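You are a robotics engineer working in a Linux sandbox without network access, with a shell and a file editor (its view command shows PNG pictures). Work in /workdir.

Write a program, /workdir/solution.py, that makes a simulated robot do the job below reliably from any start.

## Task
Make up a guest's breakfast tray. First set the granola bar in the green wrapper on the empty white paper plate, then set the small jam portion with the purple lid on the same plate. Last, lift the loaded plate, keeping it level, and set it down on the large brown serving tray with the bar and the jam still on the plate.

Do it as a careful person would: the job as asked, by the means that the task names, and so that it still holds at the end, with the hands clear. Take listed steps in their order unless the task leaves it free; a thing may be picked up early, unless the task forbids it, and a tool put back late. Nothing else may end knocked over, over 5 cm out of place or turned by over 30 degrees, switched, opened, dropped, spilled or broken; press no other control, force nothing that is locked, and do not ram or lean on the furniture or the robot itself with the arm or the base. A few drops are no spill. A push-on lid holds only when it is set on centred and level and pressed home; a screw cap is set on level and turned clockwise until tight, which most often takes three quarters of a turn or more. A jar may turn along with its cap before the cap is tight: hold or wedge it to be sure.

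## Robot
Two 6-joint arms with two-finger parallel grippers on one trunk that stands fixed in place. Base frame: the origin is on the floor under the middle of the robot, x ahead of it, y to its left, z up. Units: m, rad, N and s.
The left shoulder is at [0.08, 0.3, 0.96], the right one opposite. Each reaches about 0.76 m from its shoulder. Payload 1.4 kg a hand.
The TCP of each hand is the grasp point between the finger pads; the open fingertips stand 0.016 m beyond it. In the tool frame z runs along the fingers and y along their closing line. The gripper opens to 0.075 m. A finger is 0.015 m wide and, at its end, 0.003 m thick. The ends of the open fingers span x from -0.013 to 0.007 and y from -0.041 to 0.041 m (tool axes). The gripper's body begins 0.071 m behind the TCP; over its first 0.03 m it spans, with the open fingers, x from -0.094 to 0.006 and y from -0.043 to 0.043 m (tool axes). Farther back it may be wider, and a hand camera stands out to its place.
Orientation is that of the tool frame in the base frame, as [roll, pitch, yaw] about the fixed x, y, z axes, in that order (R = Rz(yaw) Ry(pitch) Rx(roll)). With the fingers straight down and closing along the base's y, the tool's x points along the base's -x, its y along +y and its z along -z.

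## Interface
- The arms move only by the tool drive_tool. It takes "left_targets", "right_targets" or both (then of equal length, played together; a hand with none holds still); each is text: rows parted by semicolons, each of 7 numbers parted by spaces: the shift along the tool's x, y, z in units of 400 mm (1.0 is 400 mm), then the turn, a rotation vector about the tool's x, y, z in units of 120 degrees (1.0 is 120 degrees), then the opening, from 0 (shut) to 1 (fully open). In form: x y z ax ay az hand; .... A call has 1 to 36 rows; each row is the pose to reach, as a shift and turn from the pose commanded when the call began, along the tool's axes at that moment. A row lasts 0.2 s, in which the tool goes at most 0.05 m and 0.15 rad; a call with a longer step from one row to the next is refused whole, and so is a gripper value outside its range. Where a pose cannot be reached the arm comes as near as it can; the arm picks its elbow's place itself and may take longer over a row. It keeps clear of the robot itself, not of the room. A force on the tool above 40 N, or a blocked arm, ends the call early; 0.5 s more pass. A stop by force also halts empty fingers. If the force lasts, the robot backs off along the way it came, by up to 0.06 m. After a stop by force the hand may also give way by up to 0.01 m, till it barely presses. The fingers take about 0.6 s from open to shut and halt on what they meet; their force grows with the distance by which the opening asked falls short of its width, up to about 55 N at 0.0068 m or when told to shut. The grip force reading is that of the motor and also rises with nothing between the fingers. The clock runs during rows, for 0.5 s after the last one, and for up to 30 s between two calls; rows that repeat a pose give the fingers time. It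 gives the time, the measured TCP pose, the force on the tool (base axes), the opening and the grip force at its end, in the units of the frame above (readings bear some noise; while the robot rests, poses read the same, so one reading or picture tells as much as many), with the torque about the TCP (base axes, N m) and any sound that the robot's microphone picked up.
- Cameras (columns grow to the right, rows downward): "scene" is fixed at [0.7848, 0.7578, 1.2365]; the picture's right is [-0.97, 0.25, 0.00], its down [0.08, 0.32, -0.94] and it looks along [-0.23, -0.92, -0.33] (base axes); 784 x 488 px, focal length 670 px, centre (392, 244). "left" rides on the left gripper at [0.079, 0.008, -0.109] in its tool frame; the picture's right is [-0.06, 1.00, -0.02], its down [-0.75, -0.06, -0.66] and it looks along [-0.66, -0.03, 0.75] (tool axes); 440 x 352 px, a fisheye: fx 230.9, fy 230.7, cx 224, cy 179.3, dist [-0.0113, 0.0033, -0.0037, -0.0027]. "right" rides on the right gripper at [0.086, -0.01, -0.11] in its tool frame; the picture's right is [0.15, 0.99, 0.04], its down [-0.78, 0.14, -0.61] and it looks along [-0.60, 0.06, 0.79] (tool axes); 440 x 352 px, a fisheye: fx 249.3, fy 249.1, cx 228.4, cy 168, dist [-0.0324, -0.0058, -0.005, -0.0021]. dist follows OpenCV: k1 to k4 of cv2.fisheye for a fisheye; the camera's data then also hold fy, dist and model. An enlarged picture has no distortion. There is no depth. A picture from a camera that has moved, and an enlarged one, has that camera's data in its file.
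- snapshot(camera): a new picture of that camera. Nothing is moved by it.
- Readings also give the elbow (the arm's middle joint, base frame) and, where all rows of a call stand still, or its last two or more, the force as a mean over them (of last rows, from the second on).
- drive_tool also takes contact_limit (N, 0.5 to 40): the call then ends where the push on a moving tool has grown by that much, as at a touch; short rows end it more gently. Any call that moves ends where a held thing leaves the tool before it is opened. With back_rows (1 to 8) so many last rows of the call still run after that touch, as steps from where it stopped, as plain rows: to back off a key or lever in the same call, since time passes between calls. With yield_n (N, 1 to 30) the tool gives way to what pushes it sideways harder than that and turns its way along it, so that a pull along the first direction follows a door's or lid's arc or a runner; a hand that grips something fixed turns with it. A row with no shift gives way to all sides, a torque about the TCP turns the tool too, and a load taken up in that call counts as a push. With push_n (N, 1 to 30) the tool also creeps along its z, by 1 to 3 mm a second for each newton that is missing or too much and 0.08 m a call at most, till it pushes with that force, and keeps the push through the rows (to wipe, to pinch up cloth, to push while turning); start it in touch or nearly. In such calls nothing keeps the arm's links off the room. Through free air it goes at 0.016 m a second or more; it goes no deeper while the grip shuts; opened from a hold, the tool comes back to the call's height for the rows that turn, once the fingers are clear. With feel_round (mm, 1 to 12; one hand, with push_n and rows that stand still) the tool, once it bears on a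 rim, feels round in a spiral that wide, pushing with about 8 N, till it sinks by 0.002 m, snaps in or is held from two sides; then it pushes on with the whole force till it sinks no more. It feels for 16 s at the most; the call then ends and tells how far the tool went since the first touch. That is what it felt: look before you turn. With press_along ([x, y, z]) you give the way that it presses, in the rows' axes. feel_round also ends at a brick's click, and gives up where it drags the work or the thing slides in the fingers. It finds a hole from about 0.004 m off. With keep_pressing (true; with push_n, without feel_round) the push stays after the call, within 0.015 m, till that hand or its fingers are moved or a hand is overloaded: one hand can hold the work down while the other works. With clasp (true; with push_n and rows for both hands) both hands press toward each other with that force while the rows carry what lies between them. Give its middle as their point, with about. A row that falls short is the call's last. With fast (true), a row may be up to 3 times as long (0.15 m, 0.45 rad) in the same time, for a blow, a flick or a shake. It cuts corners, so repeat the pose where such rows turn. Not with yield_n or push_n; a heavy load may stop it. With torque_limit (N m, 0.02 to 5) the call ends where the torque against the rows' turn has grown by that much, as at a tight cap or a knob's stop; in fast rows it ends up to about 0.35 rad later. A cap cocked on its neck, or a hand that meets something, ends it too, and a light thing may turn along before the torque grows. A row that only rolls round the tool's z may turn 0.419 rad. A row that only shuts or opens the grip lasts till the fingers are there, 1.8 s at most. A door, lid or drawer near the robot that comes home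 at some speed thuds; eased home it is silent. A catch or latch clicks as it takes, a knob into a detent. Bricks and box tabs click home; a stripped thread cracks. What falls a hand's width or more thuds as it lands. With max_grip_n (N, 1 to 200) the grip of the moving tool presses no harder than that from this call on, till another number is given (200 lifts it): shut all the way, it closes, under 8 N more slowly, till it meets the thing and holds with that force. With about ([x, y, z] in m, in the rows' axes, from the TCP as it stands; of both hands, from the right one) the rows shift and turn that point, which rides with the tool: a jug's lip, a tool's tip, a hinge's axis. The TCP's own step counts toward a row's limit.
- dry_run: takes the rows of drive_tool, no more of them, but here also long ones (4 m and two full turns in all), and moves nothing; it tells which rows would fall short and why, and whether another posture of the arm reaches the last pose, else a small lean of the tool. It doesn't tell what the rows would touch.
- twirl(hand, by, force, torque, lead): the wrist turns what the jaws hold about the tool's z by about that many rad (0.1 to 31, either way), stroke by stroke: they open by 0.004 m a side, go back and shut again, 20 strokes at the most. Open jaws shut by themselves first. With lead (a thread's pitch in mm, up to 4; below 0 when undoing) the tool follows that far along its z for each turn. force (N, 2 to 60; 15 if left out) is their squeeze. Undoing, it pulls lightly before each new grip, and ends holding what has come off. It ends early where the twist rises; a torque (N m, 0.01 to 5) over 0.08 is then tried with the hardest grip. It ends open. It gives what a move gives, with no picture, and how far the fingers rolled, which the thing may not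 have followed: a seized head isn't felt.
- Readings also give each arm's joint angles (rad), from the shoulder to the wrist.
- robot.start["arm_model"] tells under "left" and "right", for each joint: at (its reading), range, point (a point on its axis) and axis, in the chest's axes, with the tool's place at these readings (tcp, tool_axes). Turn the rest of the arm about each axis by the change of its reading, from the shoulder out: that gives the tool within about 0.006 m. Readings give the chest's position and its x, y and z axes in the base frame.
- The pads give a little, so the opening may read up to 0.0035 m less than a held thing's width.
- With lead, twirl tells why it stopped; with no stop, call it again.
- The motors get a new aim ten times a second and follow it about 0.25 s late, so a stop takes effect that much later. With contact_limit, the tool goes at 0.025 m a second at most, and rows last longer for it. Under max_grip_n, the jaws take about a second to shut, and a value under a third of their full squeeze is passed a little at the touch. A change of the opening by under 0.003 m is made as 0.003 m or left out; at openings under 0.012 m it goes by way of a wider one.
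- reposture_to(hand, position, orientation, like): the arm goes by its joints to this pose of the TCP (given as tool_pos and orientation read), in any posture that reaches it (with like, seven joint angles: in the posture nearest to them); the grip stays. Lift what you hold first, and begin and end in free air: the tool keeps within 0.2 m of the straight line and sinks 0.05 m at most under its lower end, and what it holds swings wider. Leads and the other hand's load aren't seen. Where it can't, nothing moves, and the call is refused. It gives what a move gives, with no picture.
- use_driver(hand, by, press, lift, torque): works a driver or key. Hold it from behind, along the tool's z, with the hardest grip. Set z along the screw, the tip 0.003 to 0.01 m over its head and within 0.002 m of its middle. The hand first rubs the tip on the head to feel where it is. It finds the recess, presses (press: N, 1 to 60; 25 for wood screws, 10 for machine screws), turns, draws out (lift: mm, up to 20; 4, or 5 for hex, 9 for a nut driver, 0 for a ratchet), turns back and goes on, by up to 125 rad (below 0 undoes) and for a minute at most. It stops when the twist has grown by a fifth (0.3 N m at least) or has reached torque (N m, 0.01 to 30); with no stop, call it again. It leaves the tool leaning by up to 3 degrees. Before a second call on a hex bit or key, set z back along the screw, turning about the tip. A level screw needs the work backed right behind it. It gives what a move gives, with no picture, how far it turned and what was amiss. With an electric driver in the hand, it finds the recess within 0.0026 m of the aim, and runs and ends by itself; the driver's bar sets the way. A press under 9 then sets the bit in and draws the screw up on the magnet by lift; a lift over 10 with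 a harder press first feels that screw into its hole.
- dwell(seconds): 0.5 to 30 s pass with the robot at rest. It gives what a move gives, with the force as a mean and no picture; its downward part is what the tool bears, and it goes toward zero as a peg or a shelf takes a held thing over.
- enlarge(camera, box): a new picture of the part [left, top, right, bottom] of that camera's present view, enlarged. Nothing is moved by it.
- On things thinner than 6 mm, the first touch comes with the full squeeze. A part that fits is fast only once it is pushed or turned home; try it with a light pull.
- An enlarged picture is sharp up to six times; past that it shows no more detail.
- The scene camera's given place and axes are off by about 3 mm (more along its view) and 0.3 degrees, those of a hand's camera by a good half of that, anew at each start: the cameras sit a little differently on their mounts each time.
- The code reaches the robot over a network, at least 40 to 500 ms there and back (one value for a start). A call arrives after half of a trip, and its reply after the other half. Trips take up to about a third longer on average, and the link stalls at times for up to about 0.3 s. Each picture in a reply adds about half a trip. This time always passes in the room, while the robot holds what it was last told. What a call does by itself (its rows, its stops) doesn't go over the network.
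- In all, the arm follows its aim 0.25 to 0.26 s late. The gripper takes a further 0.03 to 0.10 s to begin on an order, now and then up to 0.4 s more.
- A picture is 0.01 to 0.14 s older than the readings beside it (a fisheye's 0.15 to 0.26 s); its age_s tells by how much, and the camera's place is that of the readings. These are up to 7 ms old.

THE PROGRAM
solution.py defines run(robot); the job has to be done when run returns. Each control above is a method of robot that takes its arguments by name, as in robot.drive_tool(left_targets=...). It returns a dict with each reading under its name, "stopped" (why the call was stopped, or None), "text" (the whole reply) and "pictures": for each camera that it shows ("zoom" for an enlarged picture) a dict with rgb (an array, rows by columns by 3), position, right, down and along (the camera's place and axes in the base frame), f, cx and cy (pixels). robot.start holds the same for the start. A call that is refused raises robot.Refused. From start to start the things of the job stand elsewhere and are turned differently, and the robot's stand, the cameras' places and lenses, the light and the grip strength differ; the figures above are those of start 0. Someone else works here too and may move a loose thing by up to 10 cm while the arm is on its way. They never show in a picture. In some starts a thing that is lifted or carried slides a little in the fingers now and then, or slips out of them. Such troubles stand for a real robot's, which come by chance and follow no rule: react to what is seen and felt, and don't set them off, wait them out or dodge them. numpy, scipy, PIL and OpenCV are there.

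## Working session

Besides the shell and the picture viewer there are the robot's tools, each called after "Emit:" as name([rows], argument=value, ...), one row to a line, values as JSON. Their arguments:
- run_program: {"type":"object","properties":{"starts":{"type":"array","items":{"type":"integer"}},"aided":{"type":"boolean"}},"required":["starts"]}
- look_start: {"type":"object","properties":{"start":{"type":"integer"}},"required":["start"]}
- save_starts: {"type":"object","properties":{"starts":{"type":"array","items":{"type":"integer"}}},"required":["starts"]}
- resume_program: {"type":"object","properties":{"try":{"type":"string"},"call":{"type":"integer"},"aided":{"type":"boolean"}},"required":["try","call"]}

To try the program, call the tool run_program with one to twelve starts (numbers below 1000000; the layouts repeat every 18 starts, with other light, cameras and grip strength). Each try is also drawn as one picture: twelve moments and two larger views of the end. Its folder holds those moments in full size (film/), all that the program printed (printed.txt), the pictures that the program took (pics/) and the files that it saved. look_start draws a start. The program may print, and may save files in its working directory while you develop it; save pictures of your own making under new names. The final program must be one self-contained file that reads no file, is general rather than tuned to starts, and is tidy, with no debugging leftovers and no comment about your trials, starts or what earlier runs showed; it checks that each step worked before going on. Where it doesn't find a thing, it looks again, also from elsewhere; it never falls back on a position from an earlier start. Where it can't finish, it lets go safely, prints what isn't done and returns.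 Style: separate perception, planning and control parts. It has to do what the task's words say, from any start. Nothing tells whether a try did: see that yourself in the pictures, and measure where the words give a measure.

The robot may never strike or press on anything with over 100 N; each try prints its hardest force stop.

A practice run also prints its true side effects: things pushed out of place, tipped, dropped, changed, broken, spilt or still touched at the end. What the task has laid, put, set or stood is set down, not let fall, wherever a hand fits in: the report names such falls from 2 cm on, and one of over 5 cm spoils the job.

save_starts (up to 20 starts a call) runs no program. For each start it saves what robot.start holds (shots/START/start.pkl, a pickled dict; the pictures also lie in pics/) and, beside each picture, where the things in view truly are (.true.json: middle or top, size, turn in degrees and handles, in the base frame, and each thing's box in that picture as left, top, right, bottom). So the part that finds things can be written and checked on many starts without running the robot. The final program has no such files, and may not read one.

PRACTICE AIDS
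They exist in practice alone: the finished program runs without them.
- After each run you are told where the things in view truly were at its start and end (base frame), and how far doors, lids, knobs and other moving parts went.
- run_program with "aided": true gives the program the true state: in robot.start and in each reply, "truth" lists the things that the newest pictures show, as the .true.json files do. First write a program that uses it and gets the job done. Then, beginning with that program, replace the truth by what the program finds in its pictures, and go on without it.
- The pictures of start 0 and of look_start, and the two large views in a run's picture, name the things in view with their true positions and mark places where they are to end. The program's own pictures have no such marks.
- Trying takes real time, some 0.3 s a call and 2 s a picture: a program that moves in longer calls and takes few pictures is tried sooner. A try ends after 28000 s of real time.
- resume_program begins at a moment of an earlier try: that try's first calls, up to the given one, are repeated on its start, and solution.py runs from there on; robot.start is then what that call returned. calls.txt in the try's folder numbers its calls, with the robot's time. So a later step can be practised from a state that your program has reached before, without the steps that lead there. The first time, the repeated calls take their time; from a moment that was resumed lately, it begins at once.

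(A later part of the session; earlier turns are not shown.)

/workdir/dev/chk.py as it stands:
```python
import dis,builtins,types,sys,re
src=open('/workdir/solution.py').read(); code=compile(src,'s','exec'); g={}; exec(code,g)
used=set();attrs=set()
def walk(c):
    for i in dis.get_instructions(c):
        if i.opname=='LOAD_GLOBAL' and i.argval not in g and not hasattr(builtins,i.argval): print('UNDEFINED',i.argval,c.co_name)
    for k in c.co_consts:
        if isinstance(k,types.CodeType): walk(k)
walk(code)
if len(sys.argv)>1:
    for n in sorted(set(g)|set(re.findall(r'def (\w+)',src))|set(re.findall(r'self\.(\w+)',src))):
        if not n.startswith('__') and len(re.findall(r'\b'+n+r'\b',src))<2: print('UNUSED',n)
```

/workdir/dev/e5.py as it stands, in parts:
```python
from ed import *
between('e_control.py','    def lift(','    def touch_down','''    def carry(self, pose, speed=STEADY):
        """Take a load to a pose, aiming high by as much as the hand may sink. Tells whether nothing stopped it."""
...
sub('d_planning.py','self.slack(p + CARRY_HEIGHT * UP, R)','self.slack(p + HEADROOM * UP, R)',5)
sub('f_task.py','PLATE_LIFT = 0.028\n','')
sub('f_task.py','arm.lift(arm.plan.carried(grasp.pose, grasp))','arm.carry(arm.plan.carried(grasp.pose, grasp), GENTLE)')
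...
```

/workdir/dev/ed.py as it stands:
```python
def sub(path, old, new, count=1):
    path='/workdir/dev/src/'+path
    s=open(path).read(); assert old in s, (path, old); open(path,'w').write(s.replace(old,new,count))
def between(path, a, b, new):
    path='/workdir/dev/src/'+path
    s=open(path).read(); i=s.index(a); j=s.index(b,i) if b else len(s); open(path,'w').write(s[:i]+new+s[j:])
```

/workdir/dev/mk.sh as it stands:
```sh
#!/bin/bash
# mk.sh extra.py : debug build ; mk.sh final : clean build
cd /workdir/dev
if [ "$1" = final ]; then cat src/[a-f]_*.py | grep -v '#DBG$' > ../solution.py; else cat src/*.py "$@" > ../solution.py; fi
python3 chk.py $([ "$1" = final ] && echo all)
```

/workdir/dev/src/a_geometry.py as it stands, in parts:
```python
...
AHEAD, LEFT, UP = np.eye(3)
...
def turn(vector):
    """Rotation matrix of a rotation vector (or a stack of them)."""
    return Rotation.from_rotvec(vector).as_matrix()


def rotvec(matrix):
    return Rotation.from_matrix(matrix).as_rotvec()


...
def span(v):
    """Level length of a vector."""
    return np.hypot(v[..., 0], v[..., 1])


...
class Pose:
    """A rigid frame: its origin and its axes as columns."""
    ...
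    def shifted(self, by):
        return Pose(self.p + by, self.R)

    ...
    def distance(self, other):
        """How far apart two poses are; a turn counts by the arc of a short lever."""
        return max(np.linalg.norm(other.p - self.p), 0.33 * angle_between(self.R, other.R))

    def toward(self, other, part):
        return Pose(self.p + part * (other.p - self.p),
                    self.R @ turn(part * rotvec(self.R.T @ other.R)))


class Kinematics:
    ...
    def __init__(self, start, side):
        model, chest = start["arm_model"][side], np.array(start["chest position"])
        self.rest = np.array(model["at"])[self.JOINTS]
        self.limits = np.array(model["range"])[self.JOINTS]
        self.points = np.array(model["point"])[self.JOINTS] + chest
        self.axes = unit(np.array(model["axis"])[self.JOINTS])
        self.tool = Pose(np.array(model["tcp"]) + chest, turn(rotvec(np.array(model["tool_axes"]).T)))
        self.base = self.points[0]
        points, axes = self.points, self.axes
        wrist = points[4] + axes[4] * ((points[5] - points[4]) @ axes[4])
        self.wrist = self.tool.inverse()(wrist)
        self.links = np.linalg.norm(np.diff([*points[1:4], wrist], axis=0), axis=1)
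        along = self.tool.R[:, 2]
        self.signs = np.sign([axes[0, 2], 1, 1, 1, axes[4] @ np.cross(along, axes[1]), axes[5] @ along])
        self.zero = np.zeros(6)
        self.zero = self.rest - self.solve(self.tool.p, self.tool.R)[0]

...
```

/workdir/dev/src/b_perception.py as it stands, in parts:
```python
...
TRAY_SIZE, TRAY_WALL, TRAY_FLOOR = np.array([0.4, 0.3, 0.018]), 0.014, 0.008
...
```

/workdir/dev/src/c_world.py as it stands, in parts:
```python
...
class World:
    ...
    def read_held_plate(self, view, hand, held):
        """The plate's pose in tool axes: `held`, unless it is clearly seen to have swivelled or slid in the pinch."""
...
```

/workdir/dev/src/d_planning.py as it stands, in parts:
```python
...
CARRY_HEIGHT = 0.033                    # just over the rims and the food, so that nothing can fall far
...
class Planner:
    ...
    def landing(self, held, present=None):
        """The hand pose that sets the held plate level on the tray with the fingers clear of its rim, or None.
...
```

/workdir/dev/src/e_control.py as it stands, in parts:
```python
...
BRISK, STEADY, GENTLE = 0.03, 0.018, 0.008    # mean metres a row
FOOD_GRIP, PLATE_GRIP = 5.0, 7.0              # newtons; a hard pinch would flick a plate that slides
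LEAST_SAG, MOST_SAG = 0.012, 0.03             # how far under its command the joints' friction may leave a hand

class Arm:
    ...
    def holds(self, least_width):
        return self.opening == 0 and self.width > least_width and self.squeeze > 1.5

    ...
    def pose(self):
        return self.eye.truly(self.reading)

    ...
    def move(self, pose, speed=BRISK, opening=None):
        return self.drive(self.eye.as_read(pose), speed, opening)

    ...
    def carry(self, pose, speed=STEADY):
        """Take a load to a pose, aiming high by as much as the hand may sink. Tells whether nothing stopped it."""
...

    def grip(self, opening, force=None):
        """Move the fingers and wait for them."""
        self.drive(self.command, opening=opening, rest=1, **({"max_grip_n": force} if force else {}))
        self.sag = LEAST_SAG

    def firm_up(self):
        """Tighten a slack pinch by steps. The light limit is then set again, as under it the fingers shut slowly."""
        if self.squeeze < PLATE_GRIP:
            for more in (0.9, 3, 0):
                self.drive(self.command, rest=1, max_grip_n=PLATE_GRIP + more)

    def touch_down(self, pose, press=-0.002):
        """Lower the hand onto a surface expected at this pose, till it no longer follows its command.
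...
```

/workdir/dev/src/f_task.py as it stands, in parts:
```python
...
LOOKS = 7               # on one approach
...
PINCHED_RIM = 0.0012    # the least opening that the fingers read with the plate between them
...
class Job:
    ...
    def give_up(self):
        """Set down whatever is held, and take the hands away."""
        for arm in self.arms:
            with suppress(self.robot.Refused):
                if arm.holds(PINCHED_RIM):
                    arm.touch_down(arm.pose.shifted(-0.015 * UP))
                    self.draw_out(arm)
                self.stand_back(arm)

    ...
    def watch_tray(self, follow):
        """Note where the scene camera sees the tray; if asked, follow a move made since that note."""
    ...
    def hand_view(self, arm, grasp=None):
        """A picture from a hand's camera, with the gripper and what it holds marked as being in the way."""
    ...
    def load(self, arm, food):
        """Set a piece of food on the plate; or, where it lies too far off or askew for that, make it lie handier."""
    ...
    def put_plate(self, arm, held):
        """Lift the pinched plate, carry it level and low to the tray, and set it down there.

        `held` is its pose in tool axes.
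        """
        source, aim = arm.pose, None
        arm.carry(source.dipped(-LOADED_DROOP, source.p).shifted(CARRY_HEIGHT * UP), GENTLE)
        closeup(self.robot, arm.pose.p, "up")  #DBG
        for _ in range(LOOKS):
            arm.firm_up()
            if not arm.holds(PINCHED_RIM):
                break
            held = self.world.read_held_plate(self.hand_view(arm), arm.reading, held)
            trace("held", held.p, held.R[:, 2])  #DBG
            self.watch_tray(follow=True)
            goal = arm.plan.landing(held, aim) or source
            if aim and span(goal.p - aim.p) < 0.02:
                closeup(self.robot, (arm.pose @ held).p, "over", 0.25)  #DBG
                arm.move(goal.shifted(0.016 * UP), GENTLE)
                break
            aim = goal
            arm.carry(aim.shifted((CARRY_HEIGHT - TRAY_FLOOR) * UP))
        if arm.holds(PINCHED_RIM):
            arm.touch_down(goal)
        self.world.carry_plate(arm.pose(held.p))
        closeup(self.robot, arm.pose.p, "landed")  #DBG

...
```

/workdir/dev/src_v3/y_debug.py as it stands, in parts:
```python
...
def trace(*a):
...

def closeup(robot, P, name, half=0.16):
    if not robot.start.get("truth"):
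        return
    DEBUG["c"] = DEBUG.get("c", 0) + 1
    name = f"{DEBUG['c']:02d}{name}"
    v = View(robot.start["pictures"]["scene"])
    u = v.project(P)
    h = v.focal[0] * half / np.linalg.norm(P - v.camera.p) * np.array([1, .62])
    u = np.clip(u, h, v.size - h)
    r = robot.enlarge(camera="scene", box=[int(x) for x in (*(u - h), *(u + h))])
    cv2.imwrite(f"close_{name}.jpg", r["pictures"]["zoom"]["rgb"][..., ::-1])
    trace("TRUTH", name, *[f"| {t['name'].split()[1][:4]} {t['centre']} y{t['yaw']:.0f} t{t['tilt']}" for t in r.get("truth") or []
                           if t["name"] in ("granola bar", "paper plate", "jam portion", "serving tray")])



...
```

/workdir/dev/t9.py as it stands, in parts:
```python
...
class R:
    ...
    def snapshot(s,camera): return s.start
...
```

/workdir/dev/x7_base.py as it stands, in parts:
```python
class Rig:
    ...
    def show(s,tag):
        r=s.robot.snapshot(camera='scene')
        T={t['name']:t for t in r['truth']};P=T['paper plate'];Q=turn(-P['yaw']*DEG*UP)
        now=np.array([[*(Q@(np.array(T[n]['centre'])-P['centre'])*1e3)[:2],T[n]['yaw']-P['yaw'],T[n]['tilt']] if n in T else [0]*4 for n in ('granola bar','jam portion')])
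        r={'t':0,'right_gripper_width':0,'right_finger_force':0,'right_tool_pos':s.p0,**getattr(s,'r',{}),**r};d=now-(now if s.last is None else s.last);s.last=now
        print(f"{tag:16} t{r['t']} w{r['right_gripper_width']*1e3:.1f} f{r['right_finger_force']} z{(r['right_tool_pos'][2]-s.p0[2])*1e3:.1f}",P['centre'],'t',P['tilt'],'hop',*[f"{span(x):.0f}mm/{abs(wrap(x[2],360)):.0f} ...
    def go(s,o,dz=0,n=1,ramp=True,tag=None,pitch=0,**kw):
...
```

```bash
cd /workdir/dev && rm -rf src_v4 && cp -r src src_v4 && python3 - <<'EOF'
from ed import *
sub('e_control.py','''LEAST_SAG, MOST_SAG = 0.012, 0.03 ''','''STRETCH = 0.05                                # of the plate's way, between two checks of the pinch
LEAST_SAG, MOST_SAG = 0.012, 0.03 ''')
sub('e_control.py','''    def grip(self, opening, force=None):''','''    def carry_pinched(self, pose):
        """Take up a pose's height and tilt, then go there by short stretches for as long as the pinch stays firm.

        Tells whether it did so all the way.
        """
        swing, firm = rotvec(self.pose.R @ pose.R.T)[2], self.squeeze
        start = Pose(np.array([*self.pose.p[:2], pose.p[2]]), turn(swing * UP) @ pose.R)
        for part in np.linspace(0, 1, 2 + int(start.distance(pose) / STRETCH)):
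            done = self.carry(start.toward(pose, part), STEADY if part else GENTLE)
            watch(self.robot, f"part {part:.2f}")  #DBG
            if not done or self.squeeze < 0.65 * firm:
                return False
        return True

    def grip(self, opening, force=None):''')
between('f_task.py','''        source, aim = arm.pose, None
''','''        if arm.holds(PINCHED_RIM):
            arm.touch_down(goal)''','''        source, goal, arrived = arm.pose, None, False
        for _ in range(LOOKS):
            self.watch_tray(follow=True)
            aim, goal = goal, arm.plan.landing(held, goal) or source
            if arrived and span(goal.p - aim.p) < 0.02:
                closeup(self.robot, (arm.pose @ held).p, "over", 0.25)  #DBG
                arm.move(goal.shifted(0.016 * UP), GENTLE)
                break
            arrived = arm.carry_pinched(goal.shifted((CARRY_HEIGHT - TRAY_FLOOR) * UP))
            arm.firm_up()
            if not arm.holds(PINCHED_RIM):
                break
            held = self.world.read_held_plate(self.hand_view(arm), arm.reading, held)
            trace("held", held.p, held.R[:, 2])  #DBG
''')
sub('y_debug.py','''def closeup(''','''def watch(robot, tag):
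    if robot.start.get("truth"):
        r = robot.snapshot(camera="scene")
        trace("WATCH", tag, *[f"| {t['name'].split()[1][:4]} {t['centre']} y{t['yaw']:.0f} t{t['tilt']}" for t in r.get("truth") or []
                              if t["name"] in ("granola bar", "paper plate", "jam portion", "serving tray")])


def closeup(''')
import pickle,glob
s=pickle.load(open(sorted(glob.glob('/workdir/shots/*/start.pkl'))[0],'rb'))
open('x10.py','w').write('''

_run=run
def run(robot):
    robot.start={**robot.start,**robot.dwell(seconds=.5)}
    robot.start['pictures']={}
    for c in ('left','right','scene'):
        r=robot.snapshot(camera=c);robot.start['pictures'][c]=r['pictures'][c]
    robot.start['truth']=r.get('truth')
    robot.start.setdefault('arm_model',%r)
    _run(robot)
''' % (s['arm_model'],))
EOF
./mk.sh x10.py && python3 -c "import sys; sys.path.insert(0,'..'); import solution" && echo built
cat > pl.py <<'EOF'
import re,sys,numpy as np
for d in sys.argv[1:]:
    out=[];last=None;g=''
    for l in open(d+'/notes.txt'):
        m=re.match(r'r t ([\d.]+) .* w ([\d.]+) ([\d.]+)',l)
        if m: g=f"w{float(m[2])*1e3:.1f}f{float(m[3]):.0f}"
        if l.startswith('held shown'): a=l.split();out.append(f"LOOK({float(a[4]):.2f}/{float(a[2]):.2f})")
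        m=re.match(r'(?:TRUTH \d\d(in|shut|up|over|landed|out)|WATCH part ([\d.]+)) ',l)
        if m:
            o={a:(np.array(eval(b)),float(c),float(t)) for a,b,c,t in re.findall(r'\| (\w+) (\[.*?\]) y(-?\d+) t(\d+)',l)}
            if 'plat' not in o: continue
            if m[1]=='in': z0=o['plat'][0][2]
            hop=''
            if all(k in o for k in('bar','port')):
                y=np.radians(o['plat'][1]);R=np.array([[np.cos(y),np.sin(y)],[-np.sin(y),np.cos(y)]])
                now=np.array([R@(o[k][0]-o['plat'][0])[:2] for k in('bar','port')])
                if last is not None and np.linalg.norm(now-last,axis=1).max()>.004: hop=' HOP%d'%(np.linalg.norm(now-last,axis=1).max()*1e3)
                last=now
            out.append(f"{m[1] or m[2][:3]}:t{o['plat'][2]:.0f} h{(o['plat'][0][2]-z0)*1e3:.0f} {g}{hop}")
    print(d.split('/')[-1],' | '.join(out[1:]),'\n')
EOF
for d in 044_start128 044_start129 044_start130 054_start206 055_start218; do echo $d $(grep -n -E "snapshot|enlarge" ../runs/$d/calls.txt | awk '{print $1 substr($4,1,1)}' | sed 's/^[0-9]*://' | tail -22); done
```

```text
built
044_start128 64s 70e 73e 75s 83e 87s 90s 91s 93s 95s 99e 105e 109e 110s 111s 113s 114s 115e 124e 128e 131s 133s
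044_start129 60s 63s 73e 76e 78s 90e 94s 97s 98s 100s 102s 106e 112e 116e 117s 118s 120s 121s 122e 131e 135e 138s
044_start130 48s 55e 58e 60s 72e 76s 79s 80s 82s 84s 86s 91e 97e 100e 101s 102s 104s 105s 106e 113e 117e 120s
054_start206 6s 8s 10s 12s 15s 27s 42s 44s 46s 48s 59s 73s 76s 77s 79s 81s 83s 94s 95s 97s 98s 110s
055_start218 1s 4s 6s 9s 12s 24s 37s 39s 42s 51s 66s 69s 70s 72s 74s 85s 86s 88s 89s 101s 103s
```

Emit:
resume_program(try="055_start216", call=77, aided=true)

```text
start 216: the program ran to its end; ended at 271 s after 68 calls; force stops 0; side effects: none; picture: runs/062_start216/film.png
truly, at the start (base frame, m): granola bar middle [0.638, 0.21, 0.872], turned -77.0 degrees; paper plate middle [0.537, 0.028, 0.873], turned -17.0 degrees; jam portion middle [0.503, 0.225, 0.871], turned -74.0 degrees; serving tray middle [0.705, -0.324, 0.873], turned -102.0 degrees; plastic cup middle [0.748, 0.445, 0.911], turned 29.0 degrees; upper cutlery drawer middle [0.679, -0.481, 0.654], slid to 0.0 (shut 0.0, open 0.42); crockery cupboard door middle [0.487, 0.238, 0.48], turned to 0.0 degrees (shut 0.0, open 100.0)
truly, at the end (base frame, m): granola bar middle [0.692, -0.348, 0.886], turned -57.0 degrees; paper plate middle [0.707, -0.326, 0.881], turned -44.0 degrees; jam portion middle [0.738, -0.325, 0.884], turned -175.0 degrees; serving tray middle [0.707, -0.324, 0.873], turned -102.0 degrees; plastic cup middle [0.748, 0.445, 0.911], turned 29.0 degrees
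truly, parts that move: upper cutlery drawer slides from 0 (shut) to 420 (open) mm: 0 at the start, 0 to 0 on the way, 0 at the end; crockery cupboard door turns from 0 (shut) to 100 (open) degrees: 0 at the start, 0 to 0 on the way, 0 at the end
Done: the plate stands on the tray with the granola bar and the jam on it.
```

Emit:
resume_program(try="044_start128", call=91, aided=true)

```text
start 128: the program ran to its end; ended at 289 s after 89 calls; force stops 0; side effects: top jam tipped; picture: runs/063_start128/film.png
truly, at the start (base frame, m): granola bar middle [0.642, 0.194, 0.868], turned 125.0 degrees; paper plate middle [0.635, -0.051, 0.869], turned 11.0 degrees; jam portion middle [0.672, 0.099, 0.867], turned -32.0 degrees; serving tray middle [0.739, -0.441, 0.869], turned -92.0 degrees
truly, at the end (base frame, m): granola bar middle [0.75, -0.424, 0.883], turned 62.0 degrees; paper plate middle [0.741, -0.452, 0.877], turned -44.0 degrees; jam portion middle [0.813, -0.459, 0.886], turned -152.0 degrees; serving tray middle [0.739, -0.441, 0.869], turned -92.0 degrees
truly, parts that move: crockery cupboard door turns from 0 (shut) to 100 (open) degrees: 0 at the start, 0 to 0 on the way, 0 at the end; upper cutlery drawer slides from 0 (shut) to 420 (open) mm: 0 at the start, 0 to 0 on the way, 0 at the end
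Stopped: cannot find the jam portion.
Not done, or not seen to be: the jam portion on the plate.
Not done, or not seen to be: the plate on the tray.
```

Emit:
resume_program(try="044_start129", call=98, aided=true)

```text
start 129: the program ran to its end; ended at 252 s after 65 calls; force stops 0; side effects: none; picture: runs/064_start129/film.png
truly, at the start (base frame, m): granola bar middle [0.631, 0.41, 0.877], turned 173.0 degrees; paper plate middle [0.595, 0.055, 0.878], turned 12.0 degrees; jam portion middle [0.621, 0.313, 0.877], turned -135.0 degrees; serving tray middle [0.638, -0.36, 0.878], turned 94.0 degrees; upper cutlery drawer middle [0.72, -0.456, 0.659], slid to 0.0 (shut 0.0, open 0.42)
truly, at the end (base frame, m): granola bar middle [0.63, -0.37, 0.891], turned 97.0 degrees; paper plate middle [0.659, -0.365, 0.886], turned -48.0 degrees; jam portion middle [0.688, -0.36, 0.89], turned 178.0 degrees; serving tray middle [0.638, -0.36, 0.878], turned 94.0 degrees
truly, parts that move: upper cutlery drawer slides from 0 (shut) to 420 (open) mm: 0 at the start, 0 to 0 on the way, 0 at the end; crockery cupboard door turns from 0 (shut) to 100 (open) degrees: 16.4 at the start, 16.4 to 16.4 on the way, 16.4 at the end
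Done: the plate stands on the tray with the granola bar and the jam on it.
```

Emit:
resume_program(try="044_start130", call=82, aided=true)

```text
start 130: the program ran to its end; ended at 245 s after 71 calls; force stops 0; side effects: none; picture: runs/065_start130/film.png
truly, at the start (base frame, m): granola bar middle [0.668, 0.303, 0.878], turned -13.0 degrees; paper plate middle [0.589, 0.036, 0.878], turned -13.0 degrees; jam portion middle [0.661, 0.185, 0.877], turned -47.0 degrees; serving tray middle [0.734, -0.331, 0.879], turned 79.0 degrees; upper cutlery drawer middle [0.713, -0.497, 0.66], slid to 0.0 (shut 0.0, open 0.42); crockery cupboard door middle [0.558, 0.23, 0.486], turned to 0.0 degrees (shut 0.0, open 100.0); plastic cup middle [0.834, 0.386, 0.913], turned 88.0 degrees
truly, at the end (base frame, m): granola bar middle [0.728, -0.337, 0.891], turned -38.0 degrees; paper plate middle [0.744, -0.322, 0.886], turned -27.0 degrees; jam portion middle [0.747, -0.279, 0.89], turned -90.0 degrees; serving tray middle [0.734, -0.331, 0.879], turned 79.0 degrees; plastic cup middle [0.834, 0.386, 0.913], turned 88.0 degrees
truly, parts that move: upper cutlery drawer slides from 0 (shut) to 420 (open) mm: 0 at the start, 0 to 0 on the way, 0 at the end; crockery cupboard door turns from 0 (shut) to 100 (open) degrees: 0 at the start, 0 to 0 on the way, 0 at the end
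Done: the plate stands on the tray with the granola bar and the jam on it.
```

```bash
cd /workdir/dev && python3 pl.py $(ls -d ../runs/* | tail -4)
```

```text
062_start216 shut:t3 h4 w2.1f9 HOP18 | 0.0:t3 h31 w1.9f9 | 0.1:t14 h17 w4.5f3 | LOOK(0.51/0.57) | 0.0:t1 h42 w3.4f6 | 0.1:t1 h37 w3.4f7 | 0.3:t2 h35 w3.4f6 | 0.5:t2 h39 w3.4f6 | 0.6:t2 h40 w3.4f7 | 0.8:t6 h33 w3.5f8 | 1.0:t6 h33 w3.5f7 | LOOK(0.48/0.57) | over:t7 h32 w3.5f7 | landed:t2 h14 w3.5f7 | out:t0 h8 w21.4f0 

063_start128 shut:t3 h4 w2.6f9 | 0.0:t7 h29 w2.2f6 HOP46 | LOOK(0.30/0.63) | 0.0:t7 h32 w2.6f8 | 0.1:t7 h33 w2.6f8 | 0.2:t7 h42 w2.6f7 | 0.4:t7 h39 w2.6f7 | 0.5:t7 h40 w2.6f7 | 0.7:t7 h39 w2.6f7 | 0.8:t7 h40 w2.6f7 | 1.0:t7 h40 w2.6f7 | LOOK(0.28/0.70) | over:t7 h40 w2.6f7 | landed:t4 h12 w2.6f7 | out:t0 h8 w20.7f0 HOP6 

064_start129 shut:t1 h1 w2.9f8 | 0.0:t1 h28 w2.9f8 | 0.1:t1 h35 w2.9f8 | 0.2:t1 h36 w2.9f8 | 0.4:t2 h39 w2.9f9 | 0.5:t1 h35 w2.9f8 | 0.7:t2 h40 w2.9f8 | 0.8:t3 h48 w2.9f8 | 1.0:t4 h45 w2.3f6 | LOOK(0.45/0.58) | over:t4 h45 w2.3f6 | landed:t6 h14 w2.1f5 | out:t0 h8 w20.3f0 

065_start130 shut:t1 h2 w3.0f8 | 0.0:t3 h28 w3.0f8 | 0.1:t3 h35 w3.0f8 | 0.2:t3 h35 w3.0f8 | 0.3:t4 h36 w3.0f7 | 0.5:t4 h37 w3.0f8 | 0.6:t8 h30 w2.7f6 | 0.7:t7 h37 w2.7f6 | 0.8:t6 h40 w2.7f6 | 1.0:t6 h41 w2.7f6 | LOOK(0.43/0.62) | over:t6 h40 w2.7f7 | landed:t6 h17 w2.2f4 | out:t0 h8 w20.3f0 
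```

```bash
cd /workdir/runs/063_start128 && grep -n enlarge calls.txt | tail -6; head -3 calls.txt; grep -A12 "^miss" notes.txt | cut -c1-200; cd ../062_start216;  grep -n enlarge calls.txt | tail -6; grep -A8 "^miss" notes.txt | cut -c1-200
```

```text
83:83 117.6 s enlarge
109:109 170.3 s enlarge
115:115 177.6 s enlarge
142:142 201.9 s enlarge
152:152 210.2 s enlarge
156:156 215.7 s enlarge
1 0.1 s snapshot
2 8.9 s drive_tool
3 11.4 s drive_tool
miss [1.0519 1.5085 0.2675]
TRUTH 01in | bar [0.585, -0.028, 0.88] y131 t6 | plat [0.631, -0.054, 0.869] y14 t0 | port [0.632, -0.003, 0.873] y-58 t0 | tray [0.739, -0.441, 0.869] y-92 t0
r t 171.7 true [ 0.5395 -0.0776  0.8872] lag [-1.   3.2  4.7] F [-2.5 -0.3  1.1] elb 2.058 2.06 w 0.0189 0
r t 173.1 true [ 0.5393 -0.0782  0.8854] lag [-1.2  2.6  4. ] F [-2.1 -0.8  0.6] elb 2.058 2.06 w 0.0122 0.2
r t 174.6 true [ 0.5391 -0.0783  0.8841] lag [-1.4  2.5  2.8] F [-2.6 -2.1  1.6] elb 2.058 2.06 w 0.007 0.2
r t 175.9 true [ 0.5398 -0.0788  0.8846] lag [-0.7  2.   2.7] F [-2.  -0.5 -0.3] elb 2.058 2.06 w 0.0037 0.5
r t 177.5 true [ 0.5403 -0.0785  0.8855] lag [-0.2  2.3  3.6] F [-2.4 -0.7  2.2] elb 2.058 2.06 w 0.0026 9.4
TRUTH 02shut | bar [0.589, -0.025, 0.882] y133 t4 | plat [0.635, -0.051, 0.873] y16 t3 | port [0.634, 0.0, 0.874] y-56 t3 | tray [0.739, -0.441, 0.869] y-92 t0
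== put plate
tray shown 1 traced 0.7831 merit 0.4331 [ 0.7367 -0.438 ]
tray accept? 4.185e-10 alone 0.8328
LOOK 7 scene err [-0.1171 -0.1525  0.7275] +- [0.0844 0.1458 1.9069] | tray [ 0.737 -0.438  0.866 88.06   0.994  0.     0.   ]
tray moved [-0.      0.0003  0.      0.0003  0.0003  0.      0.    ]
97:97 190.6 s enlarge
103:103 200.9 s enlarge
131:131 246.2 s enlarge
138:138 255.2 s enlarge
142:142 262.5 s enlarge
miss [-0.7398  0.2843 -2.7284]
TRUTH 01in | bar [0.532, 0.0, 0.878] y-31 t0 | plat [0.537, 0.027, 0.873] y-17 t0 | port [0.552, 0.058, 0.876] y-138 t0 | tray [0.705, -0.324, 0.873] y-102 t0
r t 192.5 true [ 0.4399 -0.0063  0.8845] lag [-1.8  0.4  0.8] F [-0.8 -0.8  0.7] elb 2.225 2.22 w 0.0194 0
r t 194.7 true [ 0.4399 -0.0066  0.8832] lag [-1.8  0.1  0.2] F [-0.7 -1.5  0.5] elb 2.225 2.22 w 0.0125 0.1
r t 196.4 true [ 0.4401 -0.0064  0.8835] lag [-1.6  0.3  0.4] F [-1.  -0.8  2.1] elb 2.225 2.22 w 0.007 0.1
r t 198.1 true [ 0.4403 -0.0061  0.8845] lag [-1.4  0.6  1.5] F [-1.1 -0.7  2.4] elb 2.225 2.22 w 0.0042 0.2
r t 200.3 true [ 0.4406 -0.0063  0.8845] lag [-1.1  0.4  1.5] F [-1.9 -0.6 -0.2] elb 2.225 2.22 w 0.0021 8.7
TRUTH 02shut | bar [0.537, 0.0, 0.88] y-33 t3 | plat [0.541, 0.026, 0.877] y-19 t3 | port [0.568, 0.041, 0.881] y-150 t3 | tray [0.705, -0.324, 0.873] y-102 t0
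== put plate
```

```bash
cd /workdir/dev && cat > x8.py <<'EOF'


HOLD,LIMIT=.0015,7
def run(robot):
    r=Rig(robot);r.o=.011
    for o in (HOLD+.0064,HOLD+.0032,HOLD): r.go(o,0,1,ramp=False,tag=f'to {o:.4f}',max_grip_n=LIMIT)
    r.go(HOLD,0,2,ramp=False,tag='wait')
    r.go(HOLD,.044,6,ramp=False,tag='up',pitch=-2)
    r.go(HOLD,0,2,ramp=False,tag='wait')
    for k in range(7):
        d=r.R.T@np.array([0.017,-.043,0])/.4
        r.r=robot.drive_tool(right_targets='; '.join(' '.join(f'{x:.6f}' for x in [*d*u,0,0,0,HOLD/.075]) for u in (.26,.74,1)));r.show('carry')
EOF
./mk.sh x7_base.py x8.py && python3 -c "import sys; sys.path.insert(0,'..'); import solution" && echo built
```

```text
built
```

Emit:
resume_program(try="063_start128", call=111, aided=true)

```text
start 128: the program ran to its end; ended at 194 s after 27 calls; force stops 0; side effects: top jam tipped; bench plate is still touched; picture: runs/066_start128/film.png
truly, at the start (base frame, m): granola bar middle [0.642, 0.194, 0.868], turned 125.0 degrees; paper plate middle [0.635, -0.051, 0.869], turned 11.0 degrees; jam portion middle [0.672, 0.099, 0.867], turned -32.0 degrees; serving tray middle [0.739, -0.441, 0.869], turned -92.0 degrees
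truly, at the end (base frame, m): granola bar middle [0.716, -0.306, 0.894], turned 131.0 degrees; paper plate middle [0.732, -0.323, 0.89], turned 17.0 degrees; jam portion middle [0.75, -0.268, 0.889], turned -107.0 degrees; serving tray middle [0.739, -0.441, 0.869], turned -92.0 degrees; upper cutlery drawer middle [0.707, -0.584, 0.65], slid to 0.0 (shut 0.0, open 0.42)
truly, parts that move: upper cutlery drawer slides from 0 (shut) to 420 (open) mm: 0 at the start, 0 to 0 on the way, 0 at the end
begin            t0 w0.0 f0 z0.0 [0.632, -0.054, 0.869] t 0 hop 0mm/0d 0mm/0d [6. 0.]
to 0.0079        t174.5 w7.0 f0.0 z0.0 [0.633, -0.053, 0.87] t 1 hop 2mm/0d 1mm/0d [6. 1.]
to 0.0047        t176.0 w5.6 f0.7 z0.1 [0.634, -0.052, 0.87] t 1 hop 1mm/1d 0mm/1d [6. 1.]
to 0.0015        t177.5 w2.6 f8.4 z0.6 [0.635, -0.05, 0.873] t 3 hop 2mm/1d 0mm/1d [4. 3.]
wait             t178.7 w2.6 f9.0 z0.6 [0.635, -0.05, 0.873] t 3 hop 0mm/0d 0mm/0d [4. 3.]
up               t180.7 w2.6 f8.7 z24.8 [0.631, -0.052, 0.895] t 4 hop 1mm/0d 1mm/1d [5. 4.]
wait             t181.9 w2.6 f8.4 z24.8 [0.631, -0.052, 0.895] t 4 hop 0mm/0d 0mm/0d [5. 4.]
carry            t183.8 w5.2 f2.9 z29.5 [0.65, -0.096, 0.884] t 12 hop 4mm/1d 3mm/1d [14. 12.]
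carry            t185.7 w1.9 f44.9 z29.9 [0.672, -0.138, 0.899] t 5 hop 18mm/5d 16mm/53d [  4. 175.]
carry            t187.4 w1.9 f44.8 z24.2 [0.682, -0.177, 0.891] t 5 hop 1mm/1d 1mm/1d [  4. 175.]
carry            t189.1 w1.9 f44.9 z20.8 [0.692, -0.215, 0.886] t 5 hop 2mm/0d 2mm/0d [  5. 175.]
carry            t190.7 w1.9 f45.4 z22.5 [0.704, -0.248, 0.889] t 5 hop 2mm/0d 1mm/1d [  4. 175.]
carry            t192.5 w1.9 f44.7 z25.1 [0.718, -0.283, 0.891] t 5 hop 1mm/1d 1mm/0d [  4. 175.]
carry            t193.8 w1.5 f44.8 z23.4 [0.732, -0.323, 0.89] t 4 hop 2mm/1d 2mm/1d [  4. 176.]
```

Emit:
resume_program(try="062_start216", call=99, aided=true)

```text
start 216: the program ran to its end; ended at 228 s after 27 calls; force stops 0; side effects: bench plate is still touched; picture: runs/067_start216/film.png
truly, at the start (base frame, m): granola bar middle [0.638, 0.21, 0.872], turned -77.0 degrees; paper plate middle [0.537, 0.028, 0.873], turned -17.0 degrees; jam portion middle [0.503, 0.225, 0.871], turned -74.0 degrees; serving tray middle [0.705, -0.324, 0.873], turned -102.0 degrees; plastic cup middle [0.748, 0.445, 0.911], turned 29.0 degrees; upper cutlery drawer middle [0.679, -0.481, 0.654], slid to 0.0 (shut 0.0, open 0.42); crockery cupboard door middle [0.487, 0.238, 0.48], turned to 0.0 degrees (shut 0.0, open 100.0)
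truly, at the end (base frame, m): granola bar middle [0.65, -0.294, 0.91], turned -32.0 degrees; paper plate middle [0.654, -0.267, 0.906], turned -17.0 degrees; jam portion middle [0.683, -0.253, 0.907], turned -152.0 degrees; serving tray middle [0.705, -0.324, 0.873], turned -102.0 degrees; plastic cup middle [0.748, 0.445, 0.911], turned 29.0 degrees; upper cutlery drawer middle [0.679, -0.481, 0.654], slid to 0.0 (shut 0.0, open 0.42)
truly, parts that move: upper cutlery drawer slides from 0 (shut) to 420 (open) mm: 0 at the start, 0 to 0 on the way, 0 at the end; crockery cupboard door turns from 0 (shut) to 100 (open) degrees: 0 at the start, 0 to 0 on the way, 0 at the end
begin            t0 w0.0 f0 z0.0 [0.537, 0.027, 0.873] t 0 hop 0mm/0d 0mm/0d [0. 0.]
to 0.0079        t197.5 w7.7 f0.4 z0.1 [0.538, 0.027, 0.873] t 0 hop 0mm/0d 0mm/0d [0. 0.]
to 0.0047        t200.0 w5.0 f0.3 z1.0 [0.539, 0.027, 0.874] t 1 hop 1mm/0d 9mm/6d [1. 1.]
stopped in row 1 (right hand): the held thing left the tool; the commanded pose is now the measured one
to 0.0015        t202.8 w2.2 f5.9 z1.4 [0.54, 0.026, 0.877] t 3 hop 1mm/1d 12mm/8d [3. 3.]
wait             t205.2 w2.2 f6.3 z1.4 [0.54, 0.026, 0.877] t 3 hop 0mm/0d 0mm/0d [3. 3.]
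up               t208.2 w2.2 f6.4 z30.8 [0.538, 0.022, 0.902] t 3 hop 1mm/1d 1mm/0d [3. 3.]
wait             t210.5 w2.2 f6.7 z30.6 [0.538, 0.022, 0.902] t 3 hop 0mm/0d 0mm/0d [3. 3.]
carry            t212.9 w2.2 f6.3 z34.6 [0.554, -0.016, 0.906] t 3 hop 1mm/0d 1mm/0d [3. 3.]
carry            t215.3 w2.2 f6.7 z34.3 [0.571, -0.059, 0.906] t 4 hop 0mm/0d 0mm/0d [4. 4.]
carry            t217.8 w2.2 f6.3 z33.8 [0.586, -0.102, 0.905] t 4 hop 0mm/0d 1mm/0d [4. 4.]
carry            t220.3 w2.6 f7.5 z34.1 [0.604, -0.142, 0.898] t 7 hop 2mm/0d 1mm/1d [7. 7.]
carry            t222.6 w2.6 f7.2 z33.8 [0.617, -0.185, 0.897] t 8 hop 1mm/0d 1mm/0d [8. 8.]
carry            t225.0 w2.6 f7.8 z40.1 [0.636, -0.225, 0.906] t 8 hop 1mm/1d 1mm/1d [8. 8.]
carry            t227.5 w2.6 f8.0 z40.5 [0.654, -0.267, 0.906] t 8 hop 1mm/0d 1mm/0d [8. 8.]
```

```bash
cd /workdir/dev && sed -i 's/^HOLD,LIMIT=.*/HOLD,LIMIT=.0018,200/' x8.py && ./mk.sh x7_base.py x8.py && python3 -c "import sys; sys.path.insert(0,'..'); import solution" && echo built
```

```text
built
```

Emit:
resume_program(try="063_start128", call=111, aided=true)

```text
start 128: the program ran to its end; ended at 192 s after 27 calls; force stops 0; side effects: bench plate is still touched; picture: runs/068_start128/film.png
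truly, at the start (base frame, m): granola bar middle [0.642, 0.194, 0.868], turned 125.0 degrees; paper plate middle [0.635, -0.051, 0.869], turned 11.0 degrees; jam portion middle [0.672, 0.099, 0.867], turned -32.0 degrees; serving tray middle [0.739, -0.441, 0.869], turned -92.0 degrees
truly, at the end (base frame, m): granola bar middle [0.71, -0.326, 0.915], turned 132.0 degrees; paper plate middle [0.754, -0.352, 0.905], turned 15.0 degrees; jam portion middle [0.754, -0.301, 0.906], turned -57.0 degrees; serving tray middle [0.739, -0.441, 0.869], turned -92.0 degrees; upper cutlery drawer middle [0.707, -0.584, 0.65], slid to 0.0 (shut 0.0, open 0.42)
truly, parts that move: upper cutlery drawer slides from 0 (shut) to 420 (open) mm: 0 at the start, 0 to 0 on the way, 0 at the end
begin            t0 w0.0 f0 z0.0 [0.632, -0.054, 0.869] t 0 hop 0mm/0d 0mm/0d [6. 0.]
to 0.0082        t174.7 w7.4 f0.1 z0.0 [0.633, -0.053, 0.87] t 1 hop 2mm/0d 1mm/0d [6. 1.]
to 0.0050        t176.2 w4.8 f0.7 z0.0 [0.635, -0.053, 0.87] t 1 hop 1mm/0d 1mm/0d [6. 1.]
to 0.0018        t177.7 w3.0 f6.1 z0.1 [0.636, -0.051, 0.872] t 3 hop 2mm/0d 1mm/0d [4. 3.]
wait             t178.8 w2.6 f5.6 z0.1 [0.636, -0.051, 0.872] t 3 hop 0mm/0d 0mm/0d [4. 3.]
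up               t180.8 w2.6 f4.6 z23.3 [0.632, -0.053, 0.891] t 5 hop 0mm/0d 1mm/1d [6. 5.]
wait             t182.1 w2.6 f5.3 z23.1 [0.632, -0.053, 0.891] t 5 hop 0mm/0d 0mm/0d [6. 5.]
carry            t183.5 w2.6 f4.9 z27.2 [0.651, -0.095, 0.895] t 5 hop 1mm/0d 1mm/1d [6. 5.]
carry            t184.9 w2.6 f5.2 z28.5 [0.669, -0.138, 0.896] t 5 hop 1mm/0d 1mm/0d [6. 5.]
carry            t186.3 w2.6 f5.5 z28.8 [0.684, -0.18, 0.897] t 5 hop 0mm/0d 1mm/0d [6. 5.]
carry            t187.7 w2.6 f5.4 z36.1 [0.701, -0.224, 0.906] t 4 hop 1mm/0d 0mm/0d [5. 4.]
carry            t189.0 w2.6 f5.6 z36.0 [0.717, -0.266, 0.906] t 4 hop 1mm/1d 1mm/1d [5. 4.]
carry            t190.4 w2.6 f5.0 z37.9 [0.738, -0.309, 0.907] t 4 hop 1mm/1d 1mm/0d [5. 4.]
carry            t191.8 w2.6 f5.2 z36.6 [0.754, -0.352, 0.905] t 4 hop 0mm/0d 1mm/1d [5. 4.]
```

Emit:
resume_program(try="062_start216", call=99, aided=true)

```text
start 216: the program ran to its end; ended at 227 s after 27 calls; force stops 0; side effects: bench plate is still touched; picture: runs/069_start216/film.png
truly, at the start (base frame, m): granola bar middle [0.638, 0.21, 0.872], turned -77.0 degrees; paper plate middle [0.537, 0.028, 0.873], turned -17.0 degrees; jam portion middle [0.503, 0.225, 0.871], turned -74.0 degrees; serving tray middle [0.705, -0.324, 0.873], turned -102.0 degrees; plastic cup middle [0.748, 0.445, 0.911], turned 29.0 degrees; upper cutlery drawer middle [0.679, -0.481, 0.654], slid to 0.0 (shut 0.0, open 0.42); crockery cupboard door middle [0.487, 0.238, 0.48], turned to 0.0 degrees (shut 0.0, open 100.0)
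truly, at the end (base frame, m): granola bar middle [0.647, -0.298, 0.91], turned -33.0 degrees; paper plate middle [0.652, -0.271, 0.906], turned -18.0 degrees; jam portion middle [0.669, -0.242, 0.909], turned -140.0 degrees; serving tray middle [0.705, -0.324, 0.873], turned -102.0 degrees; plastic cup middle [0.748, 0.445, 0.911], turned 29.0 degrees; upper cutlery drawer middle [0.679, -0.481, 0.654], slid to 0.0 (shut 0.0, open 0.42)
truly, parts that move: upper cutlery drawer slides from 0 (shut) to 420 (open) mm: 0 at the start, 0 to 0 on the way, 0 at the end; crockery cupboard door turns from 0 (shut) to 100 (open) degrees: 0 at the start, 0 to 0 on the way, 0 at the end
begin            t0 w0.0 f0 z0.0 [0.537, 0.027, 0.873] t 0 hop 0mm/0d 0mm/0d [0. 0.]
to 0.0082        t197.0 w9.0 f0.3 z0.1 [0.537, 0.027, 0.873] t 0 hop 0mm/0d 0mm/0d [0. 0.]
to 0.0050        t199.5 w5.0 f0.5 z0.1 [0.538, 0.027, 0.874] t 1 hop 0mm/0d 0mm/0d [1. 1.]
to 0.0018        t202.2 w2.6 f4.0 z0.2 [0.54, 0.027, 0.876] t 3 hop 0mm/0d 2mm/1d [3. 3.]
wait             t204.4 w2.6 f3.4 z0.3 [0.54, 0.027, 0.876] t 3 hop 0mm/0d 0mm/0d [3. 3.]
up               t207.3 w2.9 f5.4 z27.4 [0.538, 0.023, 0.892] t 6 hop 0mm/0d 1mm/0d [6. 6.]
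wait             t209.6 w2.9 f5.9 z27.1 [0.538, 0.023, 0.892] t 6 hop 0mm/0d 0mm/0d [6. 6.]
carry            t212.1 w2.9 f5.2 z30.5 [0.554, -0.017, 0.895] t 6 hop 1mm/0d 0mm/0d [6. 6.]
carry            t214.4 w2.9 f5.5 z31.5 [0.571, -0.059, 0.897] t 6 hop 1mm/0d 0mm/0d [6. 6.]
carry            t216.9 w2.9 f5.4 z32.5 [0.587, -0.101, 0.898] t 6 hop 1mm/0d 0mm/0d [6. 6.]
carry            t219.2 w2.9 f4.8 z31.9 [0.603, -0.144, 0.898] t 7 hop 1mm/0d 0mm/0d [7. 7.]
carry            t221.6 w2.9 f5.5 z31.7 [0.616, -0.188, 0.898] t 7 hop 1mm/1d 0mm/0d [7. 7.]
carry            t224.0 w2.9 f5.9 z38.0 [0.635, -0.229, 0.907] t 6 hop 1mm/0d 0mm/0d [6. 6.]
carry            t226.4 w2.9 f5.6 z37.0 [0.652, -0.271, 0.906] t 7 hop 0mm/0d 0mm/0d [7. 7.]
```

```bash
cd /workdir/dev && sed -i 's/^HOLD,LIMIT=.*/HOLD,LIMIT=.0011,200/' x8.py && sed -i "s/P\['centre'\],'t',P\['tilt'\]/P['centre'],'y',P['yaw'],'t',P['tilt']/" x7_base.py && ./mk.sh x7_base.py x8.py && python3 -c "import sys; sys.path.insert(0,'..'); import solution" && echo built
```

```text
built
```

Emit:
resume_program(try="063_start128", call=111, aided=true)

```text
start 128: the program ran to its end; ended at 192 s after 27 calls; force stops 0; side effects: bench plate is still touched; picture: runs/070_start128/film.png
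truly, at the start (base frame, m): granola bar middle [0.642, 0.194, 0.868], turned 125.0 degrees; paper plate middle [0.635, -0.051, 0.869], turned 11.0 degrees; jam portion middle [0.672, 0.099, 0.867], turned -32.0 degrees; serving tray middle [0.739, -0.441, 0.869], turned -92.0 degrees
truly, at the end (base frame, m): granola bar middle [0.71, -0.325, 0.916], turned 134.0 degrees; paper plate middle [0.754, -0.351, 0.907], turned 16.0 degrees; jam portion middle [0.755, -0.301, 0.909], turned -59.0 degrees; serving tray middle [0.739, -0.441, 0.869], turned -92.0 degrees; upper cutlery drawer middle [0.707, -0.584, 0.65], slid to 0.0 (shut 0.0, open 0.42)
truly, parts that move: upper cutlery drawer slides from 0 (shut) to 420 (open) mm: 0 at the start, 0 to 0 on the way, 0 at the end
begin            t0 w0.0 f0 z0.0 [0.632, -0.054, 0.869] y 14.0 t 0 hop 0mm/0d 0mm/0d [6. 0.]
to 0.0075        t174.7 w7.4 f0.1 z0.0 [0.633, -0.053, 0.87] y 15.0 t 1 hop 2mm/0d 1mm/0d [6. 1.]
to 0.0043        t176.2 w4.8 f0.7 z0.0 [0.635, -0.053, 0.87] y 15.0 t 1 hop 1mm/0d 1mm/0d [6. 1.]
to 0.0011        t177.3 w1.9 f56.9 z0.8 [0.635, -0.051, 0.873] y 16.0 t 3 hop 3mm/1d 1mm/0d [4. 3.]
wait             t178.5 w1.9 f57.5 z0.7 [0.635, -0.051, 0.873] y 16.0 t 3 hop 0mm/0d 0mm/0d [4. 3.]
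up               t180.5 w1.9 f57.1 z25.1 [0.632, -0.053, 0.895] y 16.0 t 4 hop 1mm/0d 1mm/1d [5. 4.]
wait             t181.7 w1.9 f56.8 z24.7 [0.632, -0.053, 0.895] y 16.0 t 4 hop 0mm/0d 0mm/0d [5. 4.]
carry            t183.0 w1.9 f57.0 z27.8 [0.651, -0.095, 0.898] y 16.0 t 4 hop 1mm/0d 1mm/0d [5. 4.]
carry            t184.4 w1.9 f57.0 z28.3 [0.669, -0.138, 0.898] y 16.0 t 4 hop 1mm/0d 0mm/0d [5. 4.]
carry            t185.8 w1.9 f57.4 z28.5 [0.683, -0.18, 0.898] y 16.0 t 4 hop 1mm/0d 0mm/1d [5. 4.]
carry            t187.2 w1.9 f57.4 z37.3 [0.701, -0.223, 0.91] y 16.0 t 4 hop 1mm/0d 1mm/0d [4. 4.]
carry            t188.5 w1.9 f57.5 z35.6 [0.716, -0.265, 0.908] y 16.0 t 4 hop 1mm/0d 0mm/0d [4. 4.]
carry            t190.0 w1.9 f56.9 z38.3 [0.737, -0.309, 0.91] y 16.0 t 3 hop 1mm/0d 0mm/1d [4. 3.]
carry            t191.3 w1.9 f57.0 z36.0 [0.754, -0.351, 0.907] y 16.0 t 3 hop 1mm/0d 0mm/0d [4. 3.]
```

Emit:
resume_program(try="062_start216", call=99, aided=true)

```text
start 216: the program ran to its end; ended at 227 s after 27 calls; force stops 0; side effects: bench plate is still touched; picture: runs/071_start216/film.png
truly, at the start (base frame, m): granola bar middle [0.638, 0.21, 0.872], turned -77.0 degrees; paper plate middle [0.537, 0.028, 0.873], turned -17.0 degrees; jam portion middle [0.503, 0.225, 0.871], turned -74.0 degrees; serving tray middle [0.705, -0.324, 0.873], turned -102.0 degrees; plastic cup middle [0.748, 0.445, 0.911], turned 29.0 degrees; upper cutlery drawer middle [0.679, -0.481, 0.654], slid to 0.0 (shut 0.0, open 0.42); crockery cupboard door middle [0.487, 0.238, 0.48], turned to 0.0 degrees (shut 0.0, open 100.0)
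truly, at the end (base frame, m): granola bar middle [0.647, -0.299, 0.919], turned -33.0 degrees; paper plate middle [0.653, -0.272, 0.916], turned -19.0 degrees; jam portion middle [0.682, -0.256, 0.921], turned -152.0 degrees; serving tray middle [0.705, -0.324, 0.873], turned -102.0 degrees; plastic cup middle [0.748, 0.445, 0.911], turned 29.0 degrees; upper cutlery drawer middle [0.679, -0.481, 0.654], slid to 0.0 (shut 0.0, open 0.42)
truly, parts that move: upper cutlery drawer slides from 0 (shut) to 420 (open) mm: 0 at the start, 0 to 0 on the way, 0 at the end; crockery cupboard door turns from 0 (shut) to 100 (open) degrees: 0 at the start, 0 to 0 on the way, 0 at the end
begin            t0 w0.0 f0 z0.0 [0.537, 0.027, 0.873] y -17.0 t 0 hop 0mm/0d 0mm/0d [0. 0.]
to 0.0075        t197.0 w6.9 f0.4 z0.1 [0.537, 0.027, 0.873] y -17.0 t 1 hop 0mm/0d 1mm/0d [1. 1.]
to 0.0043        t199.5 w3.8 f0.1 z0.1 [0.539, 0.027, 0.874] y -17.0 t 1 hop 1mm/0d 1mm/0d [1. 1.]
to 0.0011        t201.8 w1.4 f55.2 z1.7 [0.54, 0.027, 0.878] y -18.0 t 4 hop 2mm/1d 19mm/11d [4. 4.]
wait             t204.2 w1.4 f55.4 z1.8 [0.54, 0.027, 0.878] y -18.0 t 4 hop 0mm/0d 0mm/0d [4. 4.]
up               t207.2 w1.4 f55.2 z28.7 [0.538, 0.023, 0.902] y -18.0 t 3 hop 1mm/0d 0mm/0d [3. 3.]
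wait             t209.5 w1.4 f55.6 z28.6 [0.538, 0.023, 0.902] y -18.0 t 3 hop 0mm/0d 0mm/0d [3. 3.]
carry            t211.9 w1.4 f55.3 z31.2 [0.555, -0.016, 0.905] y -18.0 t 3 hop 1mm/0d 0mm/0d [3. 3.]
carry            t214.3 w1.4 f54.6 z31.3 [0.571, -0.06, 0.905] y -18.0 t 4 hop 1mm/0d 0mm/1d [4. 4.]
carry            t216.9 w1.4 f55.8 z31.3 [0.587, -0.102, 0.905] y -18.0 t 4 hop 1mm/0d 0mm/0d [4. 4.]
carry            t219.2 w1.4 f54.8 z31.0 [0.603, -0.144, 0.905] y -18.0 t 5 hop 0mm/0d 1mm/0d [5. 5.]
carry            t221.5 w1.4 f55.4 z31.0 [0.616, -0.188, 0.906] y -18.0 t 5 hop 0mm/0d 0mm/0d [5. 5.]
carry            t223.9 w1.4 f54.9 z37.3 [0.635, -0.229, 0.915] y -19.0 t 6 hop 0mm/1d 1mm/0d [6. 6.]
carry            t226.4 w1.4 f55.2 z38.1 [0.653, -0.272, 0.916] y -19.0 t 6 hop 0mm/0d 1mm/0d [6. 6.]
```

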